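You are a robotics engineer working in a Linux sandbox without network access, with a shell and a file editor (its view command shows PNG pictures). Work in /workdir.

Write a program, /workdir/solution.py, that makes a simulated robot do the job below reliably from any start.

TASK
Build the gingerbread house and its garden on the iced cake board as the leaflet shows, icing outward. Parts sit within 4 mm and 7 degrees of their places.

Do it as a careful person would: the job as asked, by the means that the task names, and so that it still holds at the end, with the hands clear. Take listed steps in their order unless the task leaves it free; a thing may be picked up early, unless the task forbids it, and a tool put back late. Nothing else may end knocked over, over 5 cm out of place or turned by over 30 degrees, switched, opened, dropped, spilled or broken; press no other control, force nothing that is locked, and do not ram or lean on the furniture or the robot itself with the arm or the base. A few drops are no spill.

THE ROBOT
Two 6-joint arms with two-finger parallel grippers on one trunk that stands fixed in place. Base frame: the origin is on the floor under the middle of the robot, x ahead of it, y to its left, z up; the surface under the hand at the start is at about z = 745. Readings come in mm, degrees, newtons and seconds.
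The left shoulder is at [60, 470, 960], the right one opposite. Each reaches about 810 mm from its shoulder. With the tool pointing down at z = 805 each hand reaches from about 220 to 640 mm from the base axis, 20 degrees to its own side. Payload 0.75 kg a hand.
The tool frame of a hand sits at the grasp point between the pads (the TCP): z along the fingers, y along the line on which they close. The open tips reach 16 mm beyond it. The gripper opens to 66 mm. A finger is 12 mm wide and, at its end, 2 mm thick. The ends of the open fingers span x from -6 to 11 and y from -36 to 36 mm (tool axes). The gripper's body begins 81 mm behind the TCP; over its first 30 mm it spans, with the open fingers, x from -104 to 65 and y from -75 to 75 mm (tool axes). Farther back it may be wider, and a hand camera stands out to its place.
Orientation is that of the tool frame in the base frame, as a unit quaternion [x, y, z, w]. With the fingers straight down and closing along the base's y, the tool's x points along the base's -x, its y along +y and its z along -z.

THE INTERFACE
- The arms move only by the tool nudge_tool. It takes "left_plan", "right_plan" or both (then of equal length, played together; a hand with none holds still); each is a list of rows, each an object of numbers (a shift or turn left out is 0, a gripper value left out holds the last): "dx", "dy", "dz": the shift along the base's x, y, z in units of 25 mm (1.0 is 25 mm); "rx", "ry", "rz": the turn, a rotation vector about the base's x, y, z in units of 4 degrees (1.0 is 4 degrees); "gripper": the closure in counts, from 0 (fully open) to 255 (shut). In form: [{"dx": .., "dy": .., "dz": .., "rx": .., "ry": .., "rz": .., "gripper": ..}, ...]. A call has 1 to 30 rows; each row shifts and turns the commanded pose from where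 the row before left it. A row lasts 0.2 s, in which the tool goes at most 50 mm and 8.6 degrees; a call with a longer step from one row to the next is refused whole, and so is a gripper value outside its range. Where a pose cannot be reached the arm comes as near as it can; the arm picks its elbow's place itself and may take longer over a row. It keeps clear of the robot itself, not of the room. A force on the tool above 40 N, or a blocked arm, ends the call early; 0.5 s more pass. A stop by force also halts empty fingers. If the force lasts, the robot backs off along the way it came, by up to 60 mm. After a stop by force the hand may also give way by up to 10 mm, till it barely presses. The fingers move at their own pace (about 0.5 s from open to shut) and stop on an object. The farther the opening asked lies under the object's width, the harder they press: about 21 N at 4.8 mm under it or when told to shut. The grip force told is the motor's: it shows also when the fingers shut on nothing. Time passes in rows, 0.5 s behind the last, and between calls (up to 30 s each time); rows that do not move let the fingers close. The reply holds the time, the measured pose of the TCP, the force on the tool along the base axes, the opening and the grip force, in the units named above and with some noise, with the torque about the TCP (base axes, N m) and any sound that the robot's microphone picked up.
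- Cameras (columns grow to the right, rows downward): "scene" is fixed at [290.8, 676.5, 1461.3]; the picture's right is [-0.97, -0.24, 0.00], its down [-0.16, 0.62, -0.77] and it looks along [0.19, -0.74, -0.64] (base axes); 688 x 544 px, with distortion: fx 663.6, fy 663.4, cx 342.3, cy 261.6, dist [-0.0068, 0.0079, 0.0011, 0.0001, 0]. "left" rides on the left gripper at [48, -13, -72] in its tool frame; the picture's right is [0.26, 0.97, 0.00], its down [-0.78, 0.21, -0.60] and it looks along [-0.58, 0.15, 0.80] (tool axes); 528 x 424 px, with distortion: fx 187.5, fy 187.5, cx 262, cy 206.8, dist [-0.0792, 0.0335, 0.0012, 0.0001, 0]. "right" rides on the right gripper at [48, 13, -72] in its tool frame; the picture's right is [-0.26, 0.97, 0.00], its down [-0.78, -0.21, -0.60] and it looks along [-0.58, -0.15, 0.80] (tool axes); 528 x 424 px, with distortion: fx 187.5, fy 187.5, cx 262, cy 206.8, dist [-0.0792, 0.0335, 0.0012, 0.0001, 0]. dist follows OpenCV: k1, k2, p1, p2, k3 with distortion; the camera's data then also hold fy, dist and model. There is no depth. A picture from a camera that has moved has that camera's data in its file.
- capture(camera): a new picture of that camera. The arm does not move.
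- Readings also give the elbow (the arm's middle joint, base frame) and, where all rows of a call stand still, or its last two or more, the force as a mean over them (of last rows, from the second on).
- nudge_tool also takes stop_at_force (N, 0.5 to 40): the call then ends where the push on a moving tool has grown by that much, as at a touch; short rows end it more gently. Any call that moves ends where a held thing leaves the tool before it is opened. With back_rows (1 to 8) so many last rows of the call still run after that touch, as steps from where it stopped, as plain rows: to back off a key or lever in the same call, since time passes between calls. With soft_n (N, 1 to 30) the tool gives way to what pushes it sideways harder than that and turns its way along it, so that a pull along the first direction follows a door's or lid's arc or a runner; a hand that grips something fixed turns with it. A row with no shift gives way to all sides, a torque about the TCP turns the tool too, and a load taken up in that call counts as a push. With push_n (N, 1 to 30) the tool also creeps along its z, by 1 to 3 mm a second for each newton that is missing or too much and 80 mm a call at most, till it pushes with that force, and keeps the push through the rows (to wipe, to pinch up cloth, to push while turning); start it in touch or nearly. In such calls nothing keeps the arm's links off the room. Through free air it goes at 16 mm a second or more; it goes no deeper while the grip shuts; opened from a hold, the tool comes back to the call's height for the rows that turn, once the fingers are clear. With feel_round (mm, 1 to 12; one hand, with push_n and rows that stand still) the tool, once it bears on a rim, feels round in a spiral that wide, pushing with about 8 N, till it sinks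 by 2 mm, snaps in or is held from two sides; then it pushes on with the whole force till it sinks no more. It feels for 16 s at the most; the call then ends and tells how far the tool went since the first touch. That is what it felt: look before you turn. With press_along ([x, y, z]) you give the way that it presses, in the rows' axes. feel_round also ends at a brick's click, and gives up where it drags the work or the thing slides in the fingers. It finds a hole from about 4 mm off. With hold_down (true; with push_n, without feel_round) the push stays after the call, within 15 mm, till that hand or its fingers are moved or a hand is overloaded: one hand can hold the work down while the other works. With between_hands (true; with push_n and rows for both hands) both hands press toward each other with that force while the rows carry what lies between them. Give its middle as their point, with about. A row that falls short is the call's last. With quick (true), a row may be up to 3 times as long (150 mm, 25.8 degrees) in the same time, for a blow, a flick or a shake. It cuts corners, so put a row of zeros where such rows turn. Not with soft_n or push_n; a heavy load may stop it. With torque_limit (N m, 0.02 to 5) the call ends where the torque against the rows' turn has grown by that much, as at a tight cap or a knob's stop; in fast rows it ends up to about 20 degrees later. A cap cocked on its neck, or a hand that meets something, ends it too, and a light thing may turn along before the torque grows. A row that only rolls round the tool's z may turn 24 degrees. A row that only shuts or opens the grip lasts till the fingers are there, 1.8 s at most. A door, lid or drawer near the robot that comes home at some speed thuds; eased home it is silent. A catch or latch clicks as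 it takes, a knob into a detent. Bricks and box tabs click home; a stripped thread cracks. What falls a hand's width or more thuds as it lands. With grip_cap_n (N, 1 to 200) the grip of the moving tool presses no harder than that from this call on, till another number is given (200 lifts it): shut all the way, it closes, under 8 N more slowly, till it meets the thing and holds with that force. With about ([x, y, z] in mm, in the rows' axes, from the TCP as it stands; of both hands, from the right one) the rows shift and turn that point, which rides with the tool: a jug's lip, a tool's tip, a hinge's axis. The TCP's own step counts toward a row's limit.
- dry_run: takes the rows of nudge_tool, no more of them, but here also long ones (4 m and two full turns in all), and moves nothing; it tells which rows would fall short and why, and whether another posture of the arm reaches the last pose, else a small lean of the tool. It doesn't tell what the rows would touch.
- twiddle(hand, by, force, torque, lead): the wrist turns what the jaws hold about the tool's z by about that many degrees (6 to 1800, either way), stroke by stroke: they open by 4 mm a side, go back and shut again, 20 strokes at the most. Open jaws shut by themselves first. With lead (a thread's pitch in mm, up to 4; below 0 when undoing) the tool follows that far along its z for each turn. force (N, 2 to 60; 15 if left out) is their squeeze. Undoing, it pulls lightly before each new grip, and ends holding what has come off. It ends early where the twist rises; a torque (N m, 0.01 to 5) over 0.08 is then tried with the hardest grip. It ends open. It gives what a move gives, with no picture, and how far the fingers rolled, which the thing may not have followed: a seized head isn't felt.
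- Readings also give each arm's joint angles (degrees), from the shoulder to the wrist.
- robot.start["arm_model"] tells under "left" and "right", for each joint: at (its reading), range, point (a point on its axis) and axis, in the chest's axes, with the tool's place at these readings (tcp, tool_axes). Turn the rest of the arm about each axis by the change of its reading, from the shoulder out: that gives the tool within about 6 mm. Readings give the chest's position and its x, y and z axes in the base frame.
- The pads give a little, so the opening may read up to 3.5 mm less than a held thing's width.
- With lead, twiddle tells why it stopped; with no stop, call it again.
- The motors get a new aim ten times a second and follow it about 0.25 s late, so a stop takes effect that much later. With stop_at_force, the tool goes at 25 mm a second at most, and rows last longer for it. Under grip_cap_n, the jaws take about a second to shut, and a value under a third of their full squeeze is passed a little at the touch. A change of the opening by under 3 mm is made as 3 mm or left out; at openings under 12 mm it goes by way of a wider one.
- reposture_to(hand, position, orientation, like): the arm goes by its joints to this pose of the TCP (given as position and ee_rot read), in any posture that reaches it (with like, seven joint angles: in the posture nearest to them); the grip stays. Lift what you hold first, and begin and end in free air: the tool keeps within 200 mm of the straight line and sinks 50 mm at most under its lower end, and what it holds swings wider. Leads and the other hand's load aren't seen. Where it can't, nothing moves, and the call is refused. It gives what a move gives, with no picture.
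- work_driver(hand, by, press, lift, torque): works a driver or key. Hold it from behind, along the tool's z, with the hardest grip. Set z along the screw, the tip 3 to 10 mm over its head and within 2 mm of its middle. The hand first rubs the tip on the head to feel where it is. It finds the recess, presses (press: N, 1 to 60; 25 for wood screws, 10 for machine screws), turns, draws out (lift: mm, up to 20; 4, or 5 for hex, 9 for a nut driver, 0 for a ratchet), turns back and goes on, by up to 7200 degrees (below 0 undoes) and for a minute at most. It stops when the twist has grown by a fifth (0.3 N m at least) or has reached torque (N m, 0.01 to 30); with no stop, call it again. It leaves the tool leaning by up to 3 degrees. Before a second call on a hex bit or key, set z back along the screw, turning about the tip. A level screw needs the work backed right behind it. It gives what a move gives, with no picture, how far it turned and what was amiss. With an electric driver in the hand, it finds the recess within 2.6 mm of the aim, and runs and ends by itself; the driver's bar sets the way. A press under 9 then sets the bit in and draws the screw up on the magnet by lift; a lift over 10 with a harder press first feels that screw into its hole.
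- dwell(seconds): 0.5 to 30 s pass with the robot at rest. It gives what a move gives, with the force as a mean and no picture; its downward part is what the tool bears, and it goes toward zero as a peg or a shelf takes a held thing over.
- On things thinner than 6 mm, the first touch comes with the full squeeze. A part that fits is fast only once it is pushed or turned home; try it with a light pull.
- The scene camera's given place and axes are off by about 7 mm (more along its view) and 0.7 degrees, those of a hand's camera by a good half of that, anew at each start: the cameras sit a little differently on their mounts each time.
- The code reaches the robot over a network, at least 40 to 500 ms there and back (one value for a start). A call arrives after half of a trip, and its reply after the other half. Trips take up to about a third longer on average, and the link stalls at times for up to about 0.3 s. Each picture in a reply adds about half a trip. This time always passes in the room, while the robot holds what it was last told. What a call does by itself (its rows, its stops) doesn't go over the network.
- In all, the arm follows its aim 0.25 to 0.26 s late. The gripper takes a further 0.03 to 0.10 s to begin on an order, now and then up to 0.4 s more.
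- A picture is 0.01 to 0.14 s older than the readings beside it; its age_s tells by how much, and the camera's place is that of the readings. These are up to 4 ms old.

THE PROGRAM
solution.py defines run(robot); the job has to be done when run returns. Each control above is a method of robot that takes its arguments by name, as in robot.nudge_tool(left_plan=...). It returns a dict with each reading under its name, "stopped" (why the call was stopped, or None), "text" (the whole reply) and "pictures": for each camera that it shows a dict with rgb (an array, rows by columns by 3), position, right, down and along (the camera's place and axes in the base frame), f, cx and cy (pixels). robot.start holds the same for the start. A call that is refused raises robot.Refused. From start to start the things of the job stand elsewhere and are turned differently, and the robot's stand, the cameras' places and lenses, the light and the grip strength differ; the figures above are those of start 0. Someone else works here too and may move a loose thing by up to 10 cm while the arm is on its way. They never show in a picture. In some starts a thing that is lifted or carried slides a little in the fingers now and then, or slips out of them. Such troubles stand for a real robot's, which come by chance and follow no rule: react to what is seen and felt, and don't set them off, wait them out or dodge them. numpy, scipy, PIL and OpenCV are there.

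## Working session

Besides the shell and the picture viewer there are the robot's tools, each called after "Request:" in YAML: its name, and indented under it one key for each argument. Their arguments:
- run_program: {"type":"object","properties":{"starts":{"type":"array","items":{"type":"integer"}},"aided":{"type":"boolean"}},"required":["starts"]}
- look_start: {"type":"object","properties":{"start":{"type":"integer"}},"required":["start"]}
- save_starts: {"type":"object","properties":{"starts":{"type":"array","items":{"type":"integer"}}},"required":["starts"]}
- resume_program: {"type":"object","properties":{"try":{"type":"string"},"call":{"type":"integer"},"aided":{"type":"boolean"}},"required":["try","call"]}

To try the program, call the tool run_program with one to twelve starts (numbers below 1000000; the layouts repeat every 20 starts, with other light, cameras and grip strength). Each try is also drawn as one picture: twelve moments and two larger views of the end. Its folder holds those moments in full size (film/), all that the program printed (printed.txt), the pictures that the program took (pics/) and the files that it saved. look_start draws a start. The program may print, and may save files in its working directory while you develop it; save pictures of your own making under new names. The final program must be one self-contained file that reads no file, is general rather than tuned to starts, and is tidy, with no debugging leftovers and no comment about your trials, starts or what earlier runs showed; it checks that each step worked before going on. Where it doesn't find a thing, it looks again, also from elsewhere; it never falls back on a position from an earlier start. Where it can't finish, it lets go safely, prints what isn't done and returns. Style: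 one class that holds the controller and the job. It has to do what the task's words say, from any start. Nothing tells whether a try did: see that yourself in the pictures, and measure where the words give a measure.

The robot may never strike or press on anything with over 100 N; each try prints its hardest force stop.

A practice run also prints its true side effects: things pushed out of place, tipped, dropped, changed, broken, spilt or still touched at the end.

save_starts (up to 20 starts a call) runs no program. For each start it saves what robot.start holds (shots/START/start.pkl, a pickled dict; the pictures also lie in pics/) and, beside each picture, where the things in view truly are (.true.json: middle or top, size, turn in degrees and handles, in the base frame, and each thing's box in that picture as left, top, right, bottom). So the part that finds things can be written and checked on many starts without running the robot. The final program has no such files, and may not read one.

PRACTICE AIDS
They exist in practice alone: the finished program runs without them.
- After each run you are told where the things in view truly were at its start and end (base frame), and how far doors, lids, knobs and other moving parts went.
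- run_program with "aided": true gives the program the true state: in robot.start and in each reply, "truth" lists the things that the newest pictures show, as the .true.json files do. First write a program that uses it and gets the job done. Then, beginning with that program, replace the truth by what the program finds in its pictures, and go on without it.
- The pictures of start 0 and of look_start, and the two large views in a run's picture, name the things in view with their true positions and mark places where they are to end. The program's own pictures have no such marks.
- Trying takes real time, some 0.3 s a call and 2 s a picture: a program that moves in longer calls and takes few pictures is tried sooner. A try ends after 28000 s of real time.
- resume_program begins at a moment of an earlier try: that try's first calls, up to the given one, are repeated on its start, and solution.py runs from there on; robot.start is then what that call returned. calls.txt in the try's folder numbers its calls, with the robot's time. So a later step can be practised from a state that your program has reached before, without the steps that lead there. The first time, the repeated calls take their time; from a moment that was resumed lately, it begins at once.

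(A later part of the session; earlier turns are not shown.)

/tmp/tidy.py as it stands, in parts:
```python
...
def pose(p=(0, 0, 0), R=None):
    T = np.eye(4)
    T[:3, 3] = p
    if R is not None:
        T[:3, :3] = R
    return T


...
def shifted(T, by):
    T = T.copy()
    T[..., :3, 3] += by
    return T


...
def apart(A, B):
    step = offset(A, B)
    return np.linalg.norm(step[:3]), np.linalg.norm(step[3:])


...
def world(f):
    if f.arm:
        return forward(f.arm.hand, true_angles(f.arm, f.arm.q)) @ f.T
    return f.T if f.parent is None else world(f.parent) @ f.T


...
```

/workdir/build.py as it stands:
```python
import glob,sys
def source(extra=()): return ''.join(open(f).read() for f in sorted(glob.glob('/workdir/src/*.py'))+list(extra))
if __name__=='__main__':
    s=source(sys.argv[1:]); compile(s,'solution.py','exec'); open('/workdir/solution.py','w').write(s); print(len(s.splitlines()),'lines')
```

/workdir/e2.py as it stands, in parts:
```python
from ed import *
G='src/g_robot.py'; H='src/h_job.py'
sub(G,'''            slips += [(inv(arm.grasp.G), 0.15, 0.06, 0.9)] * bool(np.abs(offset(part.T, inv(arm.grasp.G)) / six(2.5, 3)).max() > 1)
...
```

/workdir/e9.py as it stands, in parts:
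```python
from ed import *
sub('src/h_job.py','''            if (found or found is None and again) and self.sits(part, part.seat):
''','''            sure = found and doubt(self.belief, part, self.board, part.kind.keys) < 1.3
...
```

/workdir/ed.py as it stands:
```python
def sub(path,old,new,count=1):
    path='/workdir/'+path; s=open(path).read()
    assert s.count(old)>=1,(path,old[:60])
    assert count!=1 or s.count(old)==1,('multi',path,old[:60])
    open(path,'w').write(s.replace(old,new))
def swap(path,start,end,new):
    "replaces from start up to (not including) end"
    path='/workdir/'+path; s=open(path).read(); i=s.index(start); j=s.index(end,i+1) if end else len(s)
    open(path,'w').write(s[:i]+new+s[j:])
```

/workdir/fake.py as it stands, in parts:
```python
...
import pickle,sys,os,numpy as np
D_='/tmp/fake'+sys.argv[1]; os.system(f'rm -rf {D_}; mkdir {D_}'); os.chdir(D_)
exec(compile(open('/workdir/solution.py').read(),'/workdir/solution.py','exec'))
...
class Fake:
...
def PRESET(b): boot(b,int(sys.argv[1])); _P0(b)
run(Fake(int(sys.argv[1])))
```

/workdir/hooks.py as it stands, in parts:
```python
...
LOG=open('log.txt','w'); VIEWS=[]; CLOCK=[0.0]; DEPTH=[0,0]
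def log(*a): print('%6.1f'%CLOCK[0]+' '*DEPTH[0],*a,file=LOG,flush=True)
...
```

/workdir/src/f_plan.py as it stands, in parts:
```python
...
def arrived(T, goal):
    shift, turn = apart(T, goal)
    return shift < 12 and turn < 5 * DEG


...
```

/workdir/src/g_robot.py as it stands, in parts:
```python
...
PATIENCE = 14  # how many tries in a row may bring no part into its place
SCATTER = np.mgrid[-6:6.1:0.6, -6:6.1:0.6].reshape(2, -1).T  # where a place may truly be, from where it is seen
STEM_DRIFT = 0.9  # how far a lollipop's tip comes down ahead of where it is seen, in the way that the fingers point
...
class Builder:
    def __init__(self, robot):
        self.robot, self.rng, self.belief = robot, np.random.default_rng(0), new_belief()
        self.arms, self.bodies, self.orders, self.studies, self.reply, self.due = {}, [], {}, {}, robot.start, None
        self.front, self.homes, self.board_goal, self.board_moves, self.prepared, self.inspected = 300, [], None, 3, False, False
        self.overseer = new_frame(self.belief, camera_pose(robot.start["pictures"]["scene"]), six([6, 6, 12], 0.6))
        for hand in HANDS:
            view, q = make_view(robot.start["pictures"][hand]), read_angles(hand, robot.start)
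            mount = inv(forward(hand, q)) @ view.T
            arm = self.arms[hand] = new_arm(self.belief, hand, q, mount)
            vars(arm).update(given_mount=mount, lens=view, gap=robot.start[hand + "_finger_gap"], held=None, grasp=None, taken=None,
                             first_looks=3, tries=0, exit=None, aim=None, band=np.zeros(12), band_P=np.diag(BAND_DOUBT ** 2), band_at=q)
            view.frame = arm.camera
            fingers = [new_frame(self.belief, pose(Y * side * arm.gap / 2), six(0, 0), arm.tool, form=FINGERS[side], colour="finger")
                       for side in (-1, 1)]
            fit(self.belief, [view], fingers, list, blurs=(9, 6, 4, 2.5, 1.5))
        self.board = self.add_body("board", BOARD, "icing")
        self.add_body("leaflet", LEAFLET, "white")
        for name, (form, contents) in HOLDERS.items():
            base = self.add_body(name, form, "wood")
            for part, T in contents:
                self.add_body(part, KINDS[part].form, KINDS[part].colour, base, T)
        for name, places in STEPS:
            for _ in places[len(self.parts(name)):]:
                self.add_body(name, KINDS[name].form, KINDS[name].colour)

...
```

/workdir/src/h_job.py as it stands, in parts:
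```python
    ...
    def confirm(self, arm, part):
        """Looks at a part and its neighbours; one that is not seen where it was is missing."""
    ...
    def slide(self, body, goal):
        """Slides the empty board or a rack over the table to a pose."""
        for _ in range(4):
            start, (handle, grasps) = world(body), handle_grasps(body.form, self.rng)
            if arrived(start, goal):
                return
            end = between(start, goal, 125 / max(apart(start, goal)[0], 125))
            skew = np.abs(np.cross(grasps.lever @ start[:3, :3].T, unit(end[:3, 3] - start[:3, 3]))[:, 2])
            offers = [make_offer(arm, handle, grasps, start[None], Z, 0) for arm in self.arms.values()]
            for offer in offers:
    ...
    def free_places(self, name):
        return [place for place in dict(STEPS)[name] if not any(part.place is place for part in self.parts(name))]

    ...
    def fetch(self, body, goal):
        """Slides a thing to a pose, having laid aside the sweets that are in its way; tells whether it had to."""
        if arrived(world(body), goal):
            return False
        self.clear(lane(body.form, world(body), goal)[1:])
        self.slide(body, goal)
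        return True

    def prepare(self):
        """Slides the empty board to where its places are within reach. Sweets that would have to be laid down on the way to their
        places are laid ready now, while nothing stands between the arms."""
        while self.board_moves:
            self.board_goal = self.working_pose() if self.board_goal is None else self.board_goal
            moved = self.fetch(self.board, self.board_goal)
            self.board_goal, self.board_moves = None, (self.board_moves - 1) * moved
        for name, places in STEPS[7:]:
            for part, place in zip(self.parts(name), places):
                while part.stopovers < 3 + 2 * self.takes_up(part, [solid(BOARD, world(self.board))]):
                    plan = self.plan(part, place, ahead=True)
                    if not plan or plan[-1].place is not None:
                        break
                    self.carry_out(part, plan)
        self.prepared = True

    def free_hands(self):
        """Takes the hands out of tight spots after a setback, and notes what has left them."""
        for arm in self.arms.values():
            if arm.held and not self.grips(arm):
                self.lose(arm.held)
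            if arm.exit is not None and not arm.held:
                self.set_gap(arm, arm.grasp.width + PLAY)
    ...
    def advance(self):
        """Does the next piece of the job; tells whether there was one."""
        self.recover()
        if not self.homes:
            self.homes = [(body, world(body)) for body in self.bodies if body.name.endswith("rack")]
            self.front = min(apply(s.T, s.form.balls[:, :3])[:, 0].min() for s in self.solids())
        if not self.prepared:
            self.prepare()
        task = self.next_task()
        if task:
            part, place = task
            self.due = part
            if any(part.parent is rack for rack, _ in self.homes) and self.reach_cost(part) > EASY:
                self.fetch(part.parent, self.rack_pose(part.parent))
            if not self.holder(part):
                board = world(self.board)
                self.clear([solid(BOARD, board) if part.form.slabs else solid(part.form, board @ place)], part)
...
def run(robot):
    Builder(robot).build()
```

View /tmp/m.png

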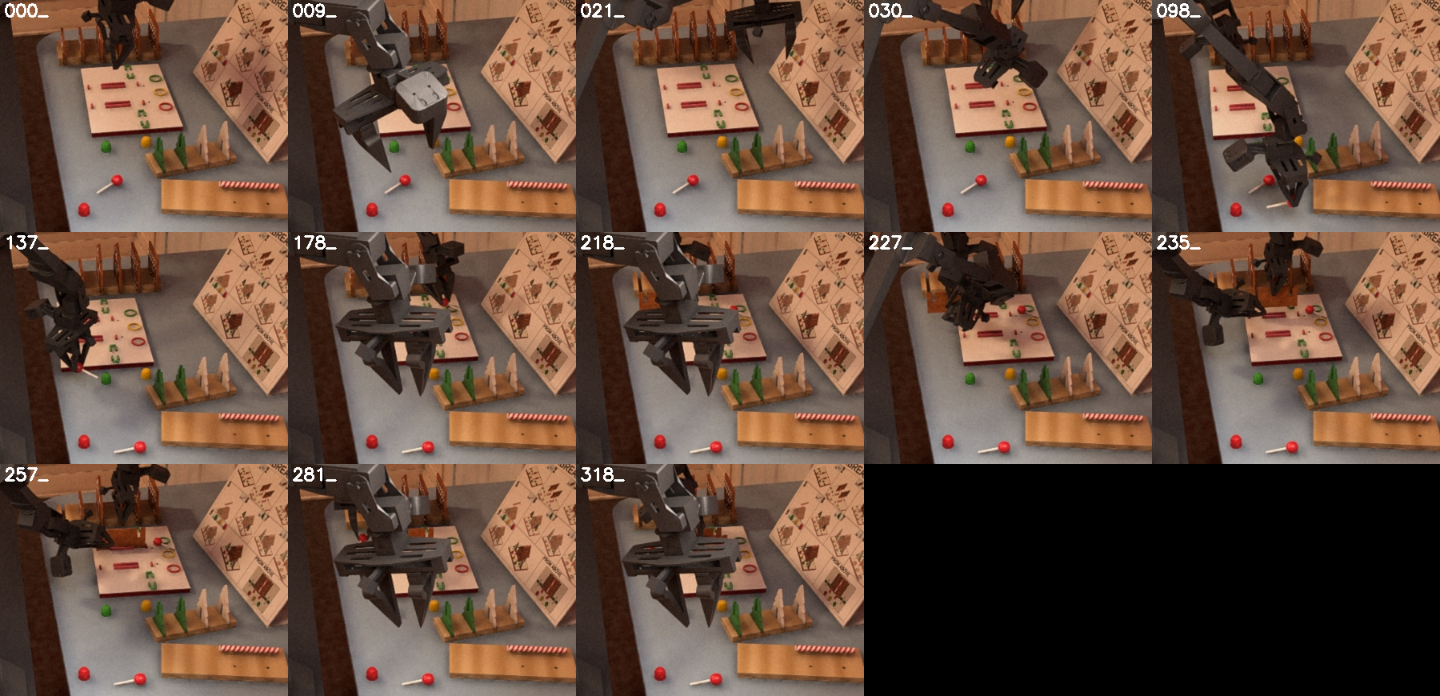

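```bash
cd /workdir && grep -H "SETBACK the board" runs/0{19,20,21,22,23}_*/log.txt | cut -c1-100; for d in runs/0{17,18,19,20,21,22,23,24}_*; do echo -n "${d#runs/} $(stat -c '%y' $d | cut -c9-16) $(tail -1 $d/calls.txt | cut -d' ' -f2); "; done; echo; ls -l --time-style=+%d_%H:%M old | tail -12 | awk '{print $6,$7}' | tr '\n' ';'
```

```text
017_start0 26 02:58 861.2; 017_start1 26 03:09 1370.8; 017_start12 26 03:01 1018.7; 017_start13 26 02:52 632.6; 017_start16 26 03:01 1073.9; 017_start18 26 02:59 1012.2; 017_start19 26 03:08 1332.2; 017_start2 26 03:04 1107.6; 017_start3 26 02:56 850.0; 017_start6 26 02:56 846.6; 017_start7 26 02:58 984.6; 017_start9 26 02:58 918.1; 018_start20 26 05:37 1718.3; 018_start21 26 05:48 2136.7; 018_start22 26 06:41 3760.2; 018_start24 26 06:07 3074.6; 018_start25 26 06:05 2783.1; 018_start26 26 05:39 1779.5; 018_start28 26 05:55 2473.9; 018_start30 26 05:58 2710.1; 018_start31 26 05:41 1847.2; 018_start34 26 05:39 1781.9; 018_start36 26 05:41 1959.1; 018_start39 26 05:42 1883.6; 019_start22 26 08:34 2152.7; 019_start26 26 08:23 1744.0; 019_start43 26 08:16 1473.1; 019_start44 26 08:16 1445.8; 019_start45 26 08:31 2164.3; 019_start47 26 08:16 1430.3; 019_start49 26 08:19 1534.0; 019_start52 26 08:24 1758.0; 019_start53 26 08:24 1786.4; 019_start55 26 08:24 1678.6; 019_start57 26 08:10 1294.7; 019_start58 26 08:19 1593.9; 020_start57 26 09:59 1993.8; 020_start60 26 09:51 1721.3; 020_start61 26 10:10 2366.3; 020_start62 26 09:57 1841.7; 020_start66 26 10:00 2069.1; 020_start68 26 10:05 2242.4; 020_start70 26 10:15 2652.5; 020_start71 26 10:04 2124.6; 020_start73 26 10:13 2433.0; 020_start74 26 09:59 1944.5; 020_start76 26 10:11 2388.1; 020_start79 26 10:19 2560.6; 021_start80 26 11:40 2228.2; 021_start81 26 11:39 2127.4; 021_start82 26 11:27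 1647.9; 021_start83 26 11:32 1855.4; 021_start84 26 11:29 1663.7; 021_start85 26 11:40 2086.9; 021_start86 26 11:27 1738.6; 021_start87 26 11:24 1507.8; 021_start88 26 11:47 2442.5; 021_start89 26 11:22 1442.5; 021_start90 26 11:37 2027.6; 021_start91 26 11:37 1912.0; 022_start100 26 13:01 2007.6; 022_start101 26 12:54 1765.8; 022_start102 26 12:52 1753.4; 022_start105 26 12:58 2002.5; 022_start92 26 12:54 1775.2; 022_start93 26 12:28 871.2; 022_start94 26 13:02 2173.3; 022_start95 26 13:04 2431.0; 022_start96 26 13:02 2238.5; 022_start97 26 13:08 2505.9; 022_start98 26 12:50 1738.5; 022_start99 26 13:15 2650.9; 023_start100 26 14:31 1768.1; 023_start103 26 14:27 1696.1; 023_start104 26 14:41 2200.1; 023_start106 26 14:33 1910.0; 023_start107 26 14:28 1777.0; 023_start108 26 15:13 3252.3; 023_start109 26 14:37 1989.0; 023_start110 26 14:44 2306.3; 023_start111 26 14:30 1764.3; 023_start112 26 14:29 1747.7; 023_start113 26 14:35 2058.2; 023_start93 26 15:06 2586.8; 024_start1000 26 16:37 1634.2; 024_start1004 26 16:46 1970.9; 024_start1008 26 17:03 2554.8; 024_start1013 26 16:38 1669.6; 
25_20:37 src1;26_02:24 src_016;26_03:14 src_017;26_06:42 src_018;26_06:48 src_018b;26_07:30 src_019;26_08:49 src_020;26_10:32 src_021;26_11:56 src_022;26_13:33 src_023;26_15:26 src_023b;26_15:35 src_024;- run 019: 11/12 said built; 57 failed at stick (layout 17)
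```

```bash
cd /workdir && python - <<'E'
from ed import *
sub('src/g_robot.py','''        self.front, self.homes, self.board_goal, self.board_moves, self.prepared, self.inspected = 300, [], None, 3, False, False
''','''        self.front, self.homes, self.prepared, self.inspected = 300, [], False, False
        self.board_goal, self.board_moves, self.board_home = None, BOARD_MOVES, None
''')
sub('src/g_robot.py','''SCATTER = np.mgrid''','''BOARD_MOVES = 6  # how many tries it may take to slide the board
SCATTER = np.mgrid''')
sub('src/h_job.py','''        """Slides the empty board to where its places are within reach. Sweets''','''        """Slides the board to where its places are within reach. Sweets''')
sub('src/h_job.py','''        """Slides the empty board or a rack over the table to a pose."""''','''        """Slides the board or a rack over the table to a pose."""''')
sub('src/h_job.py','''            moved = self.fetch(self.board, self.board_goal)
            self.board_goal, self.board_moves = None, (self.board_moves - 1) * moved
''','''            self.board_moves -= 1
            moved = self.fetch(self.board, self.board_goal)
            self.board_goal, self.board_moves, self.board_home = None, self.board_moves * moved, world(self.board)
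''')
sub('src/h_job.py','''        self.prepared = True
''','''        self.prepared = True
        self.confirm(min(self.arms.values(), key=lambda arm: apart(world(arm.tool), world(self.board))[0]), self.board)

    def displaced(self):
        """Whether the board has left the pose that it was slid to, with the hands and a pair of its beads free to slide it again."""
        free = self.free_places("wall") and not any(arm.held for arm in self.arms.values())
        return free and self.board_home is not None and not arrived(world(self.board), self.board_home)
''')
sub('src/h_job.py','''        if not self.prepared:
            self.prepare()
''','''        if self.displaced():
            self.prepared, self.board_goal, self.board_moves, self.board_home = False, None, BOARD_MOVES, None
        if not self.prepared:
            self.prepare()
''')
E
python build.py hooks.py exp.py; grep -n -A12 "def look(\|def lose(\|def solids(" src/g_robot.py | cut -c1-170; grep -n -A3 "^def world\|^def apart" src/*.py | cut -c1-150
python - <<'E'
s=open('/workdir/fake.py').read()
s=s.replace("run(Fake(int(sys.argv[1])))",'''
_a=Builder.advance; DONE=[0]
def adv(self):
    n=sum(b.place is not None for b in self.bodies)
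    if n==1 and not DONE[0]:
        DONE[0]=1; self.board.T=shifted(self.board.T,(75,8,0)); log('PRINT MOVED',world(self.board)[:3,3])
    if n==int(sys.argv[2]): log('PRINT END',world(self.board)[:3,3]); LOG.flush(); os._exit(0)
    return _a(self)
Builder.advance=adv
run(Fake(int(sys.argv[1])))''').replace("/tmp/fake","/tmp/mvf")
open('/workdir/fakemv.py','w').write(s)
E
export OMP_NUM_THREADS=1; (timeout 170 python fakemv.py 4 3 >/tmp/o1 2>&1 & timeout 170 python fakemv.py 0 3 >/tmp/o2 2>&1; wait); cat /tmp/o1 /tmp/o2 | tail -5; for n in 4 0; do grep -E "PRINT|slide|fetch b|PLAN|Error|prepare" /tmp/mvf$n/log.txt | cut -c1-130; done
```

```text
2843 lines
236:    def solids(self, without=()):
237-        return [solid(body.form, world(body), body.colour, body) for body in self.bodies
238-                if body.known and not any(body is left_out for left_out in without)]
239-
240-    def scene(self):
241-        loose = self.solids([arm.held for arm in self.arms.values()])
242-        return loose + [part for arm in self.arms.values() for part in carried_solids(arm, arm.q)]
243-
244-    def obstacles(self, arm):
245-        other = self.other(arm)
246-        return crowd(self.solids([arm.held, other.held]) + carried_solids(other, other.q) + self.unknown() + BOUNDS)
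247-
248-    def picture(self, arm=None):
--
338:    def look(self, arm, bodies):
339-        return self.examine(self.picture(arm), bodies)
340-
341-    def watch(self, arm, bodies, other, points, keep_off=(), good=0.6, anew=False):
342-        """Takes an arm to where its camera tells best how the first body's points lie against another frame; keeps it off some solids."""
343-        def left_at(q):
344-            kept, before = snapshot(self.belief), arm.q
345-            set_angles(self.belief, arm, q)
346-            loosen(self.belief, part, self.freedom(part) * 0.25 * bool(self.holder(part)))
347-            left = foreseen_doubt(self.belief, arm.lens, bodies, self.scene(), part, other, points)
348-            arm.q = before
349-            restore(self.belief, kept)
350-            return left
--
411:    def lose(self, body):
412-        """Notes that a thing, with all that it bears, is not where it was believed to be."""
413-        if self.holder(body):
414-            self.holder(body).held = None
415-        else:
416-            body.haunts = [(body.parent, body.T)]
417-        hang(self.belief, body, None)
418-        body.last, body.place = world(body)[:3, 3], None
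419-        for member in self.family(body):
420-            member.known = False
421-
422-    def level(self, places):
423-        """The height of what bears things at some places."""
src/a_geom.py:86:def apart(A, B):
src/a_geom.py-87-    step = offset(A, B)
src/a_geom.py-88-    return np.linalg.norm(step[:3]), np.linalg.norm(step[3:])
src/a_geom.py-89-
--
src/cc_belief.py:45:def world(f):
src/cc_belief.py-46-    if f.arm:
src/cc_belief.py-47-        return forward(f.arm.hand, true_angles(f.arm, f.arm.q)) @ f.T
src/cc_belief.py-48-    return f.T if f.parent is None else world(f.parent) @ f.T
  13.1 #7 prepare
  13.1  #7 fetch board [394.6  34.  758. ]
  13.1   #7 slide board [394.6  34.  758. ]
  47.2  #35 fetch board [394.7  33.8 758. ]
  47.2  PLAN r@[ 0. -0. -0.] tilt 9 depth 16 r@[ 0. -0. -0.] tilt 8 depth 16 cost 3.4 stopover at [ 363.7 -382.8  756. ]
 102.1  PLAN r@[ 0. -0. -0.] tilt 7 depth 16 r@[ 0. -0. -0.] tilt 7 depth 16 cost 1.2 stopover at [326.1  37.4 769.5]
 131.3  PLAN l@[ 0. -0. -0.] tilt 5 depth 16 l@[ 0. -0. -0.] tilt 5 depth 16 cost 3.3 stopover at [549.  132.3 756. ]
 184.2  PLAN r@[-0.  0. 12.] tilt 6 depth 16 r@[-0.  0. 12.] tilt 6 depth 16 cost 1.5 stopover at [ 333.1 -160.5  745. ]
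 223.0 (prepare took 92.2s cpu)
 223.0 PLAN l@[-0.  0. 40.] tilt 0 depth 24 l@[-0.  0. 40.] tilt 0 depth 24 cost 0.7 
 270.0 PRINT MOVED [469.7  41.8 758. ]
 270.0 #205 prepare
 270.0  #205 fetch board [386.   41.8 758. ]
 270.0   #205 slide board [386.   41.8 758. ]
 303.9  #236 fetch board [386.1  41.9 758. ]
 303.9 (prepare took 40.9s cpu)
 303.9 PLAN l@[ 1.  0. 37.] tilt 21 depth 32 l@[ 1.  0. 37.] tilt 21 depth 32 cost 0.9 
 364.2 PLAN l@[ 3.  0. 60.] tilt 22 depth 55 l@[ 3.  0. 60.] tilt 22 depth 55 cost 1.4 
 429.7 PRINT END [386.1  41.9 758. ]
  12.6 #6 prepare
  12.6  #6 fetch board [ 415.8 -111.   758. ]
  12.6   #6 slide board [ 415.8 -111.   758. ]
  48.6  #39 fetch board [ 415.9 -111.4  758. ]
  48.6 (prepare took 29.1s cpu)
  48.6 PLAN l@[ 7.  0. 38.] tilt 39 depth 41 l@[ 7.  0. 38.] tilt 39 depth 41 cost 2.2 
 104.8 PRINT MOVED [ 490.9 -103.4  758. ]
 104.8 #89 prepare
 104.8  #89 fetch board [ 409.4 -133.4  758. ]
 104.8   #89 slide board [ 409.4 -133.4  758. ]
 144.2   (slide took 5.6s cpu)
 144.2  #122 fetch board [ 409.3 -133.6  758. ]
 144.2 (prepare took 23.9s cpu)
 144.2 PLAN l@[-5.  0. 32.] tilt 28 depth 41 l@[-5.  0. 32.] tilt 28 depth 41 cost 1.2 
 202.8 PLAN l@[-6.  0. 53.] tilt 49 depth 55 r@[ 5.  0. 89.] tilt 22 depth 38 cost 3.8 
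 288.5 PRINT END [ 409.3 -133.6  758. ]
```

```bash
cd /workdir && python build.py && cp -r src old/src_025 && cp solution.py old/sol_025.py && diff old/sol_024.py solution.py
```

```text
2672 lines
1549a1550
> BOARD_MOVES = 6  # how many tries it may take to slide the board
1614c1615,1616
<         self.front, self.homes, self.board_goal, self.board_moves, self.prepared, self.inspected = 300, [], None, 3, False, False
---
>         self.front, self.homes, self.prepared, self.inspected = 300, [], False, False
>         self.board_goal, self.board_moves, self.board_home = None, BOARD_MOVES, None
2306c2308
<         """Slides the empty board or a rack over the table to a pose."""
---
>         """Slides the board or a rack over the table to a pose."""
2526c2528
<         """Slides the empty board to where its places are within reach. Sweets that would have to be laid down on the way to their
---
>         """Slides the board to where its places are within reach. Sweets that would have to be laid down on the way to their
2529a2532
>             self.board_moves -= 1
2531c2534
<             self.board_goal, self.board_moves = None, (self.board_moves - 1) * moved
---
>             self.board_goal, self.board_moves, self.board_home = None, self.board_moves * moved, world(self.board)
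2539a2543,2548
>         self.confirm(min(self.arms.values(), key=lambda arm: apart(world(arm.tool), world(self.board))[0]), self.board)
> 
>     def displaced(self):
>         """Whether the board has left the pose that it was slid to, with the hands and a pair of its beads free to slide it again."""
>         free = self.free_places("wall") and not any(arm.held for arm in self.arms.values())
>         return free and self.board_home is not None and not arrived(world(self.board), self.board_home)
2612a2622,2623
>         if self.displaced():
>             self.prepared, self.board_goal, self.board_moves, self.board_home = False, None, BOARD_MOVES, None
```

Request:
run_program:
  starts: [1015,1016,1017,1018,1019,1020,1021,1022,1023,1024]

```text
start 1015: the program ran to its end; ended at 1601 s after 1166 calls; force stops 0; side effects: none; picture: runs/025_start1015/film.png
truly, at the start (base frame, mm): iced cake board middle [531.0, -94.0, 756.0], turned 90.0 degrees; gingerbread wall middle [304.0, 254.0, 782.0], turned -110.0 degrees; door gable middle [402.0, 218.0, 817.0], turned -110.0 degrees; gingerbread roof panel middle [500.0, 182.0, 803.0], turned -110.0 degrees; gingerbread wall middle [353.0, 236.0, 782.0], turned -110.0 degrees; window gable middle [451.0, 200.0, 817.0], turned -110.0 degrees; gingerbread roof panel middle [548.0, 163.0, 803.0], turned -110.0 degrees; green tree cookie middle [423.0, -322.0, 788.0], turned -87.0 degrees; white tree cookie middle [523.0, -317.0, 796.0], turned -87.0 degrees; green tree cookie middle [473.0, -319.0, 788.0], turned -87.0 degrees; white tree cookie middle [573.0, -314.0, 796.0], turned -87.0 degrees; peppermint stick middle [514.0, -395.0, 768.0], turned -90.0 degrees; lollipop middle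 [324.0, -174.0, 753.0], turned 78.0 degrees; lollipop middle [473.0, -526.0, 753.0], turned -68.0 degrees; red gumdrop middle [633.0, -283.0, 756.0], turned 63.0 degrees; yellow gumdrop middle [279.0, -124.0, 756.0], turned 48.0 degrees
truly, at the end (base frame, mm): iced cake board middle [386.0, -98.0, 756.0], turned 91.0 degrees; gingerbread wall middle [355.0, -145.0, 788.0], turned 1.0 degrees; door gable middle [398.0, -98.0, 823.0], turned 91.0 degrees; gingerbread roof panel middle [354.0, -137.0, 853.0], turned 1.0 degrees; gingerbread wall middle [354.0, -53.0, 788.0], turned -179.0 degrees; window gable middle [310.0, -99.0, 823.0], turned -89.0 degrees; gingerbread roof panel middle [355.0, -60.0, 853.0], turned -179.0 degrees; green tree cookie middle [405.0, 17.0, 794.0], turned 91.0 degrees; white tree cookie middle [406.0, 17.0, 802.0], turned 1.0 degrees; green tree cookie middle [408.0, -213.0, 794.0], turned -89.0 degrees; white tree cookie middle [409.0, -213.0, 802.0], turned 1.0 degrees; peppermint stick middle [354.0, -98.0, 893.0], turned 91.0 degrees; lollipop middle [434.0, -138.0, 780.0], turned -87.0 degrees; lollipop middle [434.0, -60.0, 780.0], turned -127.0 degrees; red gumdrop middle [471.0, -167.0, 770.0], turned -125.0 degrees; yellow gumdrop middle [470.0, -97.0, 770.0], turned 140.0 degrees
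The house and its garden are built.

start 1016: the program ran to its end; ended at 2443 s after 1478 calls; force stops 0; side effects: none; picture: runs/025_start1016/film.png
truly, at the start (base frame, mm): iced cake board middle [480.0, 22.0, 756.0], turned 164.0 degrees; gingerbread wall middle [368.0, 271.0, 782.0], turned -69.0 degrees; door gable middle [465.0, 309.0, 817.0], turned -69.0 degrees; gingerbread roof panel middle [562.0, 347.0, 803.0], turned -69.0 degrees; gingerbread wall middle [416.0, 290.0, 782.0], turned -69.0 degrees; window gable middle [513.0, 328.0, 817.0], turned -69.0 degrees; gingerbread roof panel middle [610.0, 366.0, 803.0], turned -69.0 degrees; green tree cookie middle [442.0, -182.0, 788.0], turned -95.0 degrees; white tree cookie middle [541.0, -191.0, 796.0], turned -95.0 degrees; green tree cookie middle [492.0, -186.0, 788.0], turned -95.0 degrees; white tree cookie middle [591.0, -195.0, 796.0], turned -95.0 degrees; peppermint stick middle [571.0, -279.0, 768.0], turned -89.0 degrees; lollipop middle [349.0, -194.0, 753.0], turned -133.0 degrees; lollipop middle [331.0, -284.0, 753.0], turned -168.0 degrees; red gumdrop middle [654.0, -222.0, 756.0], turned 30.0 degrees; yellow gumdrop middle [328.0, -358.0, 756.0], turned -63.0 degrees
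truly, at the end (base frame, mm): iced cake board middle [378.0, 85.0, 756.0], turned 177.0 degrees; gingerbread wall middle [422.0, 50.0, 788.0], turned 86.0 degrees; door gable middle [379.0, 96.0, 823.0], turned 177.0 degrees; gingerbread roof panel middle [415.0, 50.0, 853.0], turned 86.0 degrees; gingerbread wall middle [330.0, 55.0, 788.0], turned -94.0 degrees; window gable middle [374.0, 8.0, 823.0], turned -3.0 degrees; gingerbread roof panel middle [337.0, 54.0, 853.0], turned -94.0 degrees; green tree cookie middle [494.0, 98.0, 794.0], turned 177.0 degrees; white tree cookie middle [495.0, 98.0, 802.0], turned -93.0 degrees; green tree cookie middle [264.0, 111.0, 794.0], turned -3.0 degrees; white tree cookie middle [264.0, 111.0, 802.0], turned -93.0 degrees; peppermint stick middle [376.0, 53.0, 893.0], turned -4.0 degrees; lollipop middle [340.0, 135.0, 780.0], turned -68.0 degrees; lollipop middle [421.0, 129.0, 780.0], turned -47.0 degrees; red gumdrop middle [453.0, 164.0, 770.0], turned 169.0 degrees; yellow gumdrop middle [382.0, 169.0, 770.0], turned 133.0 degrees
Setback: the yellow gumdrop is not where it was.
Setback: the door gable has slid in the fingers.
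Setback: the lollipop is not seen in the fingers.
The house and its garden are built.

start 1017: the program ran to its end; ended at 1800 s after 1296 calls; force stops 0; side effects: none; picture: runs/025_start1017/film.png
truly, at the start (base frame, mm): iced cake board middle [484.0, 46.0, 756.0], turned -122.0 degrees; gingerbread wall middle [456.0, 386.0, 782.0], turned -103.0 degrees; door gable middle [558.0, 364.0, 817.0], turned -103.0 degrees; gingerbread roof panel middle [659.0, 341.0, 803.0], turned -103.0 degrees; gingerbread wall middle [507.0, 375.0, 782.0], turned -103.0 degrees; window gable middle [609.0, 352.0, 817.0], turned -103.0 degrees; gingerbread roof panel middle [710.0, 329.0, 803.0], turned -103.0 degrees; green tree cookie middle [460.0, -210.0, 788.0], turned -86.0 degrees; white tree cookie middle [560.0, -203.0, 796.0], turned -86.0 degrees; green tree cookie middle [510.0, -207.0, 788.0], turned -86.0 degrees; white tree cookie middle [610.0, -200.0, 796.0], turned -86.0 degrees; peppermint stick middle [553.0, -303.0, 768.0], turned -86.0 degrees; lollipop middle [696.0, -324.0, 753.0], turned -80.0 degrees; lollipop middle [325.0, -194.0, 753.0], turned -99.0 degrees; red gumdrop middle [365.0, -419.0, 756.0], turned 10.0 degrees; yellow gumdrop middle [414.0, -183.0, 756.0], turned -21.0 degrees
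truly, at the end (base frame, mm): iced cake board middle [484.0, 46.0, 756.0], turned -122.0 degrees; gingerbread wall middle [487.0, -11.0, 788.0], turned -32.0 degrees; door gable middle [474.0, 51.0, 823.0], turned -122.0 degrees; gingerbread roof panel middle [532.0, 60.0, 853.0], turned 148.0 degrees; gingerbread wall middle [535.0, 67.0, 788.0], turned 148.0 degrees; window gable middle [548.0, 5.0, 823.0], turned 58.0 degrees; gingerbread roof panel middle [491.0, -5.0, 852.0], turned -32.0 degrees; green tree cookie middle [529.0, 153.0, 794.0], turned -122.0 degrees; white tree cookie middle [530.0, 154.0, 802.0], turned -32.0 degrees; green tree cookie middle [406.0, -41.0, 794.0], turned 58.0 degrees; white tree cookie middle [407.0, -41.0, 802.0], turned 147.0 degrees; peppermint stick middle [512.0, 27.0, 893.0], turned 58.0 degrees; lollipop middle [422.0, 37.0, 780.0], turned 69.0 degrees; lollipop middle [467.0, 105.0, 780.0], turned 92.0 degrees; red gumdrop middle [450.0, 149.0, 770.0], turned 14.0 degrees; yellow gumdrop middle [413.0, 90.0, 770.0], turned 59.0 degrees
Setback: the wall has slid in the fingers.
Setback: the roof has slid in the fingers.
Setback: the roof has slid in the fingers.
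The house and its garden are built.

start 1018: the program ran to its end; ended at 1972 s after 1202 calls; force stops 0; side effects: none; picture: runs/025_start1018/film.png
truly, at the start (base frame, mm): iced cake board middle [510.0, -134.0, 756.0], turned -88.0 degrees; gingerbread wall middle [365.0, 194.0, 782.0], turned -102.0 degrees; door gable middle [466.0, 173.0, 817.0], turned -102.0 degrees; gingerbread roof panel middle [568.0, 151.0, 803.0], turned -102.0 degrees; gingerbread wall middle [416.0, 183.0, 782.0], turned -102.0 degrees; window gable middle [517.0, 162.0, 817.0], turned -102.0 degrees; gingerbread roof panel middle [619.0, 141.0, 803.0], turned -102.0 degrees; green tree cookie middle [437.0, -363.0, 788.0], turned -91.0 degrees; white tree cookie middle [537.0, -364.0, 796.0], turned -91.0 degrees; green tree cookie middle [487.0, -364.0, 788.0], turned -91.0 degrees; white tree cookie middle [587.0, -365.0, 796.0], turned -91.0 degrees; peppermint stick middle [560.0, -448.0, 768.0], turned -88.0 degrees; lollipop middle [673.0, -282.0, 753.0], turned -49.0 degrees; lollipop middle [657.0, -175.0, 753.0], turned 12.0 degrees; red gumdrop middle [588.0, -573.0, 756.0], turned 73.0 degrees; yellow gumdrop middle [318.0, -367.0, 756.0], turned -64.0 degrees
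truly, at the end (base frame, mm): iced cake board middle [510.0, -133.0, 756.0], turned -88.0 degrees; gingerbread wall middle [541.0, -86.0, 788.0], turned -178.0 degrees; door gable middle [498.0, -133.0, 823.0], turned -88.0 degrees; gingerbread roof panel middle [541.0, -93.0, 853.0], turned -179.0 degrees; gingerbread wall middle [544.0, -178.0, 788.0], turned 2.0 degrees; window gable middle [587.0, -131.0, 823.0], turned 92.0 degrees; gingerbread roof panel middle [544.0, -171.0, 853.0], turned 1.0 degrees; green tree cookie middle [486.0, -19.0, 794.0], turned -88.0 degrees; white tree cookie middle [487.0, -18.0, 802.0], turned 2.0 degrees; green tree cookie middle [494.0, -249.0, 794.0], turned -88.0 degrees; white tree cookie middle [495.0, -249.0, 802.0], turned -178.0 degrees; peppermint stick middle [542.0, -132.0, 893.0], turned -89.0 degrees; lollipop middle [463.0, -94.0, 780.0], turned 87.0 degrees; lollipop middle [465.0, -174.0, 780.0], turned 75.0 degrees; red gumdrop middle [424.0, -66.0, 770.0], turned -121.0 degrees; yellow gumdrop middle [427.0, -136.0, 770.0], turned 53.0 degrees
The house and its garden are built.

start 1019: the program ran to its end; ended at 2134 s after 1405 calls; force stops 0; side effects: none; picture: runs/025_start1019/film.png
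truly, at the start (base frame, mm): iced cake board middle [447.0, 30.0, 756.0], turned 108.0 degrees; gingerbread wall middle [328.0, 304.0, 782.0], turned -82.0 degrees; door gable middle [431.0, 318.0, 817.0], turned -82.0 degrees; gingerbread roof panel middle [534.0, 332.0, 803.0], turned -82.0 degrees; gingerbread wall middle [379.0, 311.0, 782.0], turned -82.0 degrees; window gable middle [483.0, 325.0, 817.0], turned -82.0 degrees; gingerbread roof panel middle [586.0, 339.0, 803.0], turned -82.0 degrees; green tree cookie middle [373.0, -204.0, 788.0], turned -99.0 degrees; white tree cookie middle [471.0, -219.0, 796.0], turned -99.0 degrees; green tree cookie middle [422.0, -212.0, 788.0], turned -99.0 degrees; white tree cookie middle [521.0, -227.0, 796.0], turned -99.0 degrees; peppermint stick middle [514.0, -345.0, 768.0], turned -90.0 degrees; lollipop middle [696.0, -416.0, 753.0], turned 120.0 degrees; lollipop middle [555.0, -489.0, 753.0], turned 103.0 degrees; red gumdrop middle [374.0, -488.0, 756.0], turned 98.0 degrees; yellow gumdrop middle [608.0, -272.0, 756.0], turned -135.0 degrees
truly, at the end (base frame, mm): iced cake board middle [404.0, 59.0, 756.0], turned 109.0 degrees; gingerbread wall middle [358.0, 92.0, 788.0], turned -161.0 degrees; door gable middle [415.0, 63.0, 823.0], turned 109.0 degrees; gingerbread roof panel middle [387.0, 12.0, 853.0], turned 19.0 degrees; gingerbread wall middle [388.0, 5.0, 788.0], turned 19.0 degrees; window gable middle [332.0, 34.0, 823.0], turned -71.0 degrees; gingerbread roof panel middle [360.0, 85.0, 853.0], turned -161.0 degrees; green tree cookie middle [386.0, 174.0, 794.0], turned -71.0 degrees; white tree cookie middle [387.0, 173.0, 802.0], turned -161.0 degrees; green tree cookie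 middle [460.0, -43.0, 794.0], turned -71.0 degrees; white tree cookie middle [460.0, -43.0, 802.0], turned 19.0 degrees; peppermint stick middle [374.0, 49.0, 893.0], turned 109.0 degrees; lollipop middle [437.0, 112.0, 780.0], turned -72.0 degrees; lollipop middle [461.0, 39.0, 780.0], turned -10.0 degrees; red gumdrop middle [506.0, 19.0, 770.0], turned -14.0 degrees; yellow gumdrop middle [483.0, 87.0, 770.0], turned -156.0 degrees
The house and its garden are built.

start 1020: the program ran to its end; ended at 1586 s after 1210 calls; force stops 0; side effects: none; picture: runs/025_start1020/film.png
truly, at the start (base frame, mm): iced cake board middle [506.0, -51.0, 756.0], turned -4.0 degrees; gingerbread wall middle [429.0, 231.0, 782.0], turned -78.0 degrees; door gable middle [531.0, 252.0, 817.0], turned -78.0 degrees; gingerbread roof panel middle [632.0, 274.0, 803.0], turned -78.0 degrees; gingerbread wall middle [480.0, 242.0, 782.0], turned -78.0 degrees; window gable middle [582.0, 263.0, 817.0], turned -78.0 degrees; gingerbread roof panel middle [683.0, 285.0, 803.0], turned -78.0 degrees; green tree cookie middle [485.0, -318.0, 788.0], turned -80.0 degrees; white tree cookie middle [584.0, -300.0, 796.0], turned -80.0 degrees; green tree cookie middle [534.0, -309.0, 788.0], turned -80.0 degrees; white tree cookie middle [633.0, -292.0, 796.0], turned -80.0 degrees; peppermint stick middle [564.0, -395.0, 768.0], turned -90.0 degrees; lollipop middle [364.0, -512.0, 753.0], turned -170.0 degrees; lollipop middle [420.0, -574.0, 753.0], turned 172.0 degrees; red gumdrop middle [350.0, -268.0, 756.0], turned 36.0 degrees; yellow gumdrop middle [314.0, -418.0, 756.0], turned 123.0 degrees
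truly, at the end (base frame, mm): iced cake board middle [387.0, -81.0, 756.0], turned -4.0 degrees; gingerbread wall middle [344.0, -46.0, 788.0], turned -94.0 degrees; door gable middle [387.0, -93.0, 823.0], turned -4.0 degrees; gingerbread roof panel middle [351.0, -47.0, 853.0], turned -94.0 degrees; gingerbread wall middle [436.0, -53.0, 788.0], turned 86.0 degrees; window gable middle [393.0, -5.0, 823.0], turned 176.0 degrees; gingerbread roof panel middle [429.0, -52.0, 853.0], turned -94.0 degrees; green tree cookie middle [501.0, -109.0, 794.0], turned 176.0 degrees; white tree cookie middle [501.0, -108.0, 802.0], turned 86.0 degrees; green tree cookie middle [271.0, -92.0, 794.0], turned -4.0 degrees; white tree cookie middle [272.0, -91.0, 802.0], turned -93.0 degrees; peppermint stick middle [390.0, -49.0, 893.0], turned -4.0 degrees; lollipop middle [424.0, -130.0, 780.0], turned 150.0 degrees; lollipop middle [342.0, -126.0, 780.0], turned -175.0 degrees; red gumdrop middle [311.0, -160.0, 770.0], turned 167.0 degrees; yellow gumdrop middle [381.0, -165.0, 770.0], turned -18.0 degrees
Setback: the roof is not where it was.
Setback: the lollipop does not go in.
Setback: the lollipop has slid in the fingers.
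Setback: the lollipop has slid in the fingers.
Setback: the lollipop has slid in the fingers.
The house and its garden are built.

start 1021: the program ran to its end; ended at 2285 s after 1448 calls; force stops 0; side effects: none; picture: runs/025_start1021/film.png
truly, at the start (base frame, mm): iced cake board middle [452.0, 55.0, 756.0], turned -180.0 degrees; gingerbread wall middle [387.0, 367.0, 782.0], turned -90.0 degrees; door gable middle [491.0, 367.0, 817.0], turned -90.0 degrees; gingerbread roof panel middle [595.0, 368.0, 803.0], turned -90.0 degrees; gingerbread wall middle [439.0, 367.0, 782.0], turned -90.0 degrees; window gable middle [543.0, 368.0, 817.0], turned -90.0 degrees; gingerbread roof panel middle [647.0, 368.0, 803.0], turned -90.0 degrees; green tree cookie middle [393.0, -194.0, 788.0], turned -92.0 degrees; white tree cookie middle [493.0, -197.0, 796.0], turned -92.0 degrees; green tree cookie middle [443.0, -195.0, 788.0], turned -92.0 degrees; white tree cookie middle [543.0, -199.0, 796.0], turned -92.0 degrees; peppermint stick middle [508.0, -296.0, 768.0], turned -88.0 degrees; lollipop middle [295.0, -132.0, 753.0], turned 52.0 degrees; lollipop middle [636.0, -200.0, 753.0], turned 77.0 degrees; red gumdrop middle [619.0, -388.0, 756.0], turned 57.0 degrees; yellow gumdrop middle [302.0, -336.0, 756.0], turned 103.0 degrees
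truly, at the end (base frame, mm): iced cake board middle [399.0, 116.0, 756.0], turned -179.0 degrees; gingerbread wall middle [446.0, 84.0, 788.0], turned 91.0 degrees; door gable middle [400.0, 127.0, 823.0], turned -179.0 degrees; gingerbread roof panel middle [439.0, 84.0, 853.0], turned 91.0 degrees; gingerbread wall middle [354.0, 83.0, 788.0], turned -89.0 degrees; window gable middle [401.0, 40.0, 823.0], turned 1.0 degrees; gingerbread roof panel middle [362.0, 82.0, 853.0], turned -89.0 degrees; green tree cookie middle [514.0, 136.0, 794.0], turned 2.0 degrees; white tree cookie middle [515.0, 136.0, 802.0], turned -88.0 degrees; green tree cookie middle [284.0, 136.0, 794.0], turned 1.0 degrees; white tree cookie middle [284.0, 137.0, 802.0], turned -88.0 degrees; peppermint stick middle [400.0, 84.0, 893.0], turned 1.0 degrees; lollipop middle [439.0, 162.0, 780.0], turned 27.0 degrees; lollipop middle [357.0, 162.0, 780.0], turned -50.0 degrees; red gumdrop middle [467.0, 200.0, 770.0], turned -127.0 degrees; yellow gumdrop middle [398.0, 199.0, 770.0], turned 24.0 degrees
Setback: the green gumdrop is not where it was.
Setback: the stick does not sit in its place.
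Setback: no grasp brings the green gumdrop to its place.
Setback: no grasp brings the green gumdrop to its place.
Setback: that was not the green gumdrop.
Setback: no grasp brings the green gumdrop to its place.
Setback: no grasp brings the green gumdrop to its place.
Setback: no grasp brings the green gumdrop to its place.
Setback: that was not the green gumdrop.
Setback: no grasp brings the green gumdrop to its place.
Setback: no grasp brings the green gumdrop to its place.
Setback: no grasp brings the green gumdrop to its place.
Setback: that was not the green gumdrop.
Setback: no grasp brings the green gumdrop to its place.
Setback: no grasp brings the green gumdrop to its place.
Setback: no grasp brings the green gumdrop to its place.
Not in place: green gumdrop.

start 1022: the program ran to its end; ended at 1948 s after 1226 calls; force stops 0; side effects: none; picture: runs/025_start1022/film.png
truly, at the start (base frame, mm): iced cake board middle [513.0, -58.0, 756.0], turned -99.0 degrees; gingerbread wall middle [430.0, 278.0, 782.0], turned -97.0 degrees; door gable middle [533.0, 265.0, 817.0], turned -97.0 degrees; gingerbread roof panel middle [637.0, 252.0, 803.0], turned -97.0 degrees; gingerbread wall middle [482.0, 271.0, 782.0], turned -97.0 degrees; window gable middle [585.0, 258.0, 817.0], turned -97.0 degrees; gingerbread roof panel middle [688.0, 246.0, 803.0], turned -97.0 degrees; green tree cookie middle [361.0, -292.0, 788.0], turned -89.0 degrees; white tree cookie middle [461.0, -290.0, 796.0], turned -89.0 degrees; green tree cookie middle [411.0, -291.0, 788.0], turned -89.0 degrees; white tree cookie middle [511.0, -289.0, 796.0], turned -89.0 degrees; peppermint stick middle [540.0, -382.0, 768.0], turned -79.0 degrees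; lollipop middle [317.0, -386.0, 753.0], turned 14.0 degrees; lollipop middle [642.0, -272.0, 753.0], turned -6.0 degrees; red gumdrop middle [313.0, -229.0, 756.0], turned -178.0 degrees; yellow gumdrop middle [582.0, -533.0, 756.0], turned 73.0 degrees
truly, at the end (base frame, mm): iced cake board middle [514.0, -58.0, 756.0], turned -99.0 degrees; gingerbread wall middle [553.0, -17.0, 788.0], turned 170.0 degrees; door gable middle [502.0, -55.0, 823.0], turned -100.0 degrees; gingerbread roof panel middle [551.0, -24.0, 853.0], turned 170.0 degrees; gingerbread wall middle [538.0, -108.0, 788.0], turned -10.0 degrees; window gable middle [589.0, -70.0, 823.0], turned 81.0 degrees; gingerbread roof panel middle [540.0, -101.0, 852.0], turned -10.0 degrees; green tree cookie middle [513.0, 59.0, 794.0], turned -99.0 degrees; white tree cookie middle [514.0, 58.0, 802.0], turned 172.0 degrees; green tree cookie middle [476.0, -168.0, 794.0], turned -99.0 degrees; white tree cookie middle [476.0, -168.0, 802.0], turned -9.0 degrees; peppermint stick middle [545.0, -62.0, 893.0], turned -100.0 degrees; lollipop middle [471.0, -9.0, 780.0], turned 115.0 degrees; lollipop middle [460.0, -90.0, 780.0], turned 81.0 degrees; red gumdrop middle [442.0, 25.0, 770.0], turned -107.0 degrees; yellow gumdrop middle [430.0, -45.0, 770.0], turned 99.0 degrees
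The house and its garden are built.

start 1023: the program ran to its end; ended at 2020 s after 1128 calls; force stops 0; side effects: none; picture: runs/025_start1023/film.png
truly, at the start (base frame, mm): iced cake board middle [488.0, -112.0, 756.0], turned -90.0 degrees; gingerbread wall middle [303.0, 237.0, 782.0], turned -98.0 degrees; door gable middle [405.0, 222.0, 817.0], turned -98.0 degrees; gingerbread roof panel middle [508.0, 207.0, 803.0], turned -98.0 degrees; gingerbread wall middle [354.0, 230.0, 782.0], turned -98.0 degrees; window gable middle [457.0, 215.0, 817.0], turned -98.0 degrees; gingerbread roof panel middle [560.0, 200.0, 803.0], turned -98.0 degrees; green tree cookie middle [397.0, -371.0, 788.0], turned -84.0 degrees; white tree cookie middle [497.0, -361.0, 796.0], turned -84.0 degrees; green tree cookie middle [447.0, -366.0, 788.0], turned -84.0 degrees; white tree cookie middle [546.0, -356.0, 796.0], turned -84.0 degrees; peppermint stick middle [514.0, -445.0, 768.0], turned -90.0 degrees; lollipop middle [692.0, -272.0, 753.0], turned 169.0 degrees; lollipop middle [393.0, -575.0, 753.0], turned 11.0 degrees; red gumdrop middle [308.0, -324.0, 756.0], turned -87.0 degrees; yellow gumdrop middle [298.0, -439.0, 756.0], turned -49.0 degrees
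truly, at the end (base frame, mm): iced cake board middle [489.0, -112.0, 756.0], turned -90.0 degrees; gingerbread wall middle [521.0, -66.0, 788.0], turned 180.0 degrees; door gable middle [477.0, -111.0, 823.0], turned -90.0 degrees; gingerbread roof panel middle [522.0, -73.0, 853.0], turned 179.0 degrees; gingerbread wall middle [521.0, -158.0, 788.0], turned 0.0 degrees; window gable middle [566.0, -112.0, 823.0], turned 89.0 degrees; gingerbread roof panel middle [520.0, -150.0, 853.0], turned -1.0 degrees; green tree cookie middle [470.0, 3.0, 794.0], turned 90.0 degrees; white tree cookie middle [470.0, -227.0, 802.0], turned 0.0 degrees; green tree cookie middle [469.0, -227.0, 794.0], turned -90.0 degrees; white tree cookie middle [471.0, 4.0, 802.0], turned 1.0 degrees; peppermint stick middle [520.0, -112.0, 893.0], turned -91.0 degrees; lollipop middle [441.0, -150.0, 780.0], turned 91.0 degrees; lollipop middle [441.0, -72.0, 780.0], turned 45.0 degrees; red gumdrop middle [405.0, -42.0, 770.0], turned 96.0 degrees; yellow gumdrop middle [405.0, -112.0, 770.0], turned 118.0 degrees
Setback: the door gable has slid in the fingers.
Setback: the green gumdrop is not where it was.
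The house and its garden are built.

start 1024: the program ran to its end; ended at 1947 s after 1262 calls; force stops 1, the hardest at 40 N; side effects: none; picture: runs/025_start1024/film.png
truly, at the start (base frame, mm): iced cake board middle [448.0, 34.0, 756.0], turned 86.0 degrees; gingerbread wall middle [317.0, 299.0, 782.0], turned -94.0 degrees; door gable middle [420.0, 292.0, 817.0], turned -94.0 degrees; gingerbread roof panel middle [524.0, 285.0, 803.0], turned -94.0 degrees; gingerbread wall middle [368.0, 296.0, 782.0], turned -94.0 degrees; window gable middle [472.0, 289.0, 817.0], turned -94.0 degrees; gingerbread roof panel middle [576.0, 282.0, 803.0], turned -94.0 degrees; green tree cookie middle [455.0, -252.0, 788.0], turned -84.0 degrees; white tree cookie middle [554.0, -242.0, 796.0], turned -84.0 degrees; green tree cookie middle [504.0, -247.0, 788.0], turned -84.0 degrees; white tree cookie middle [604.0, -237.0, 796.0], turned -84.0 degrees; peppermint stick middle [612.0, -370.0, 768.0], turned -105.0 degrees; lollipop middle [317.0, -506.0, 753.0], turned -118.0 degrees; lollipop middle [338.0, -298.0, 753.0], turned 114.0 degrees; red gumdrop middle [275.0, -362.0, 756.0], turned 147.0 degrees; yellow gumdrop middle [448.0, -167.0, 756.0], turned -85.0 degrees
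truly, at the end (base frame, mm): iced cake board middle [359.0, 35.0, 756.0], turned 84.0 degrees; gingerbread wall middle [332.0, 84.0, 788.0], turned 174.0 degrees; door gable middle [371.0, 34.0, 823.0], turned 85.0 degrees; gingerbread roof panel middle [323.0, 0.0, 853.0], turned -6.0 degrees; gingerbread wall middle [323.0, -7.0, 788.0], turned -6.0 degrees; window gable middle [284.0, 43.0, 823.0], turned -96.0 degrees; gingerbread roof panel middle [331.0, 77.0, 853.0], turned 174.0 degrees; green tree cookie middle [390.0, 147.0, 794.0], turned 84.0 degrees; white tree cookie middle [391.0, 146.0, 802.0], turned 174.0 degrees; green tree cookie middle [368.0, -81.0, 794.0], turned 84.0 degrees; white tree cookie middle [368.0, -81.0, 802.0], turned -5.0 degrees; peppermint stick middle [327.0, 39.0, 893.0], turned 84.0 degrees; lollipop middle [403.0, -9.0, 780.0], turned -147.0 degrees; lollipop middle [409.0, 69.0, 780.0], turned -45.0 degrees; red gumdrop middle [436.0, -43.0, 770.0], turned 11.0 degrees; yellow gumdrop middle [442.0, 27.0, 770.0], turned -83.0 degrees
Setback: no free way for the left arm.
Setback: the lollipop has slid in the fingers.
Setback: the left arm was stopped: stopped (left hand): the force on the tool passed its limit at 40 N (the readings are from after the stop); the commanded pose is now the measured one.
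Setback: the lollipop has slid in the fingers.
The house and its garden are built.
```

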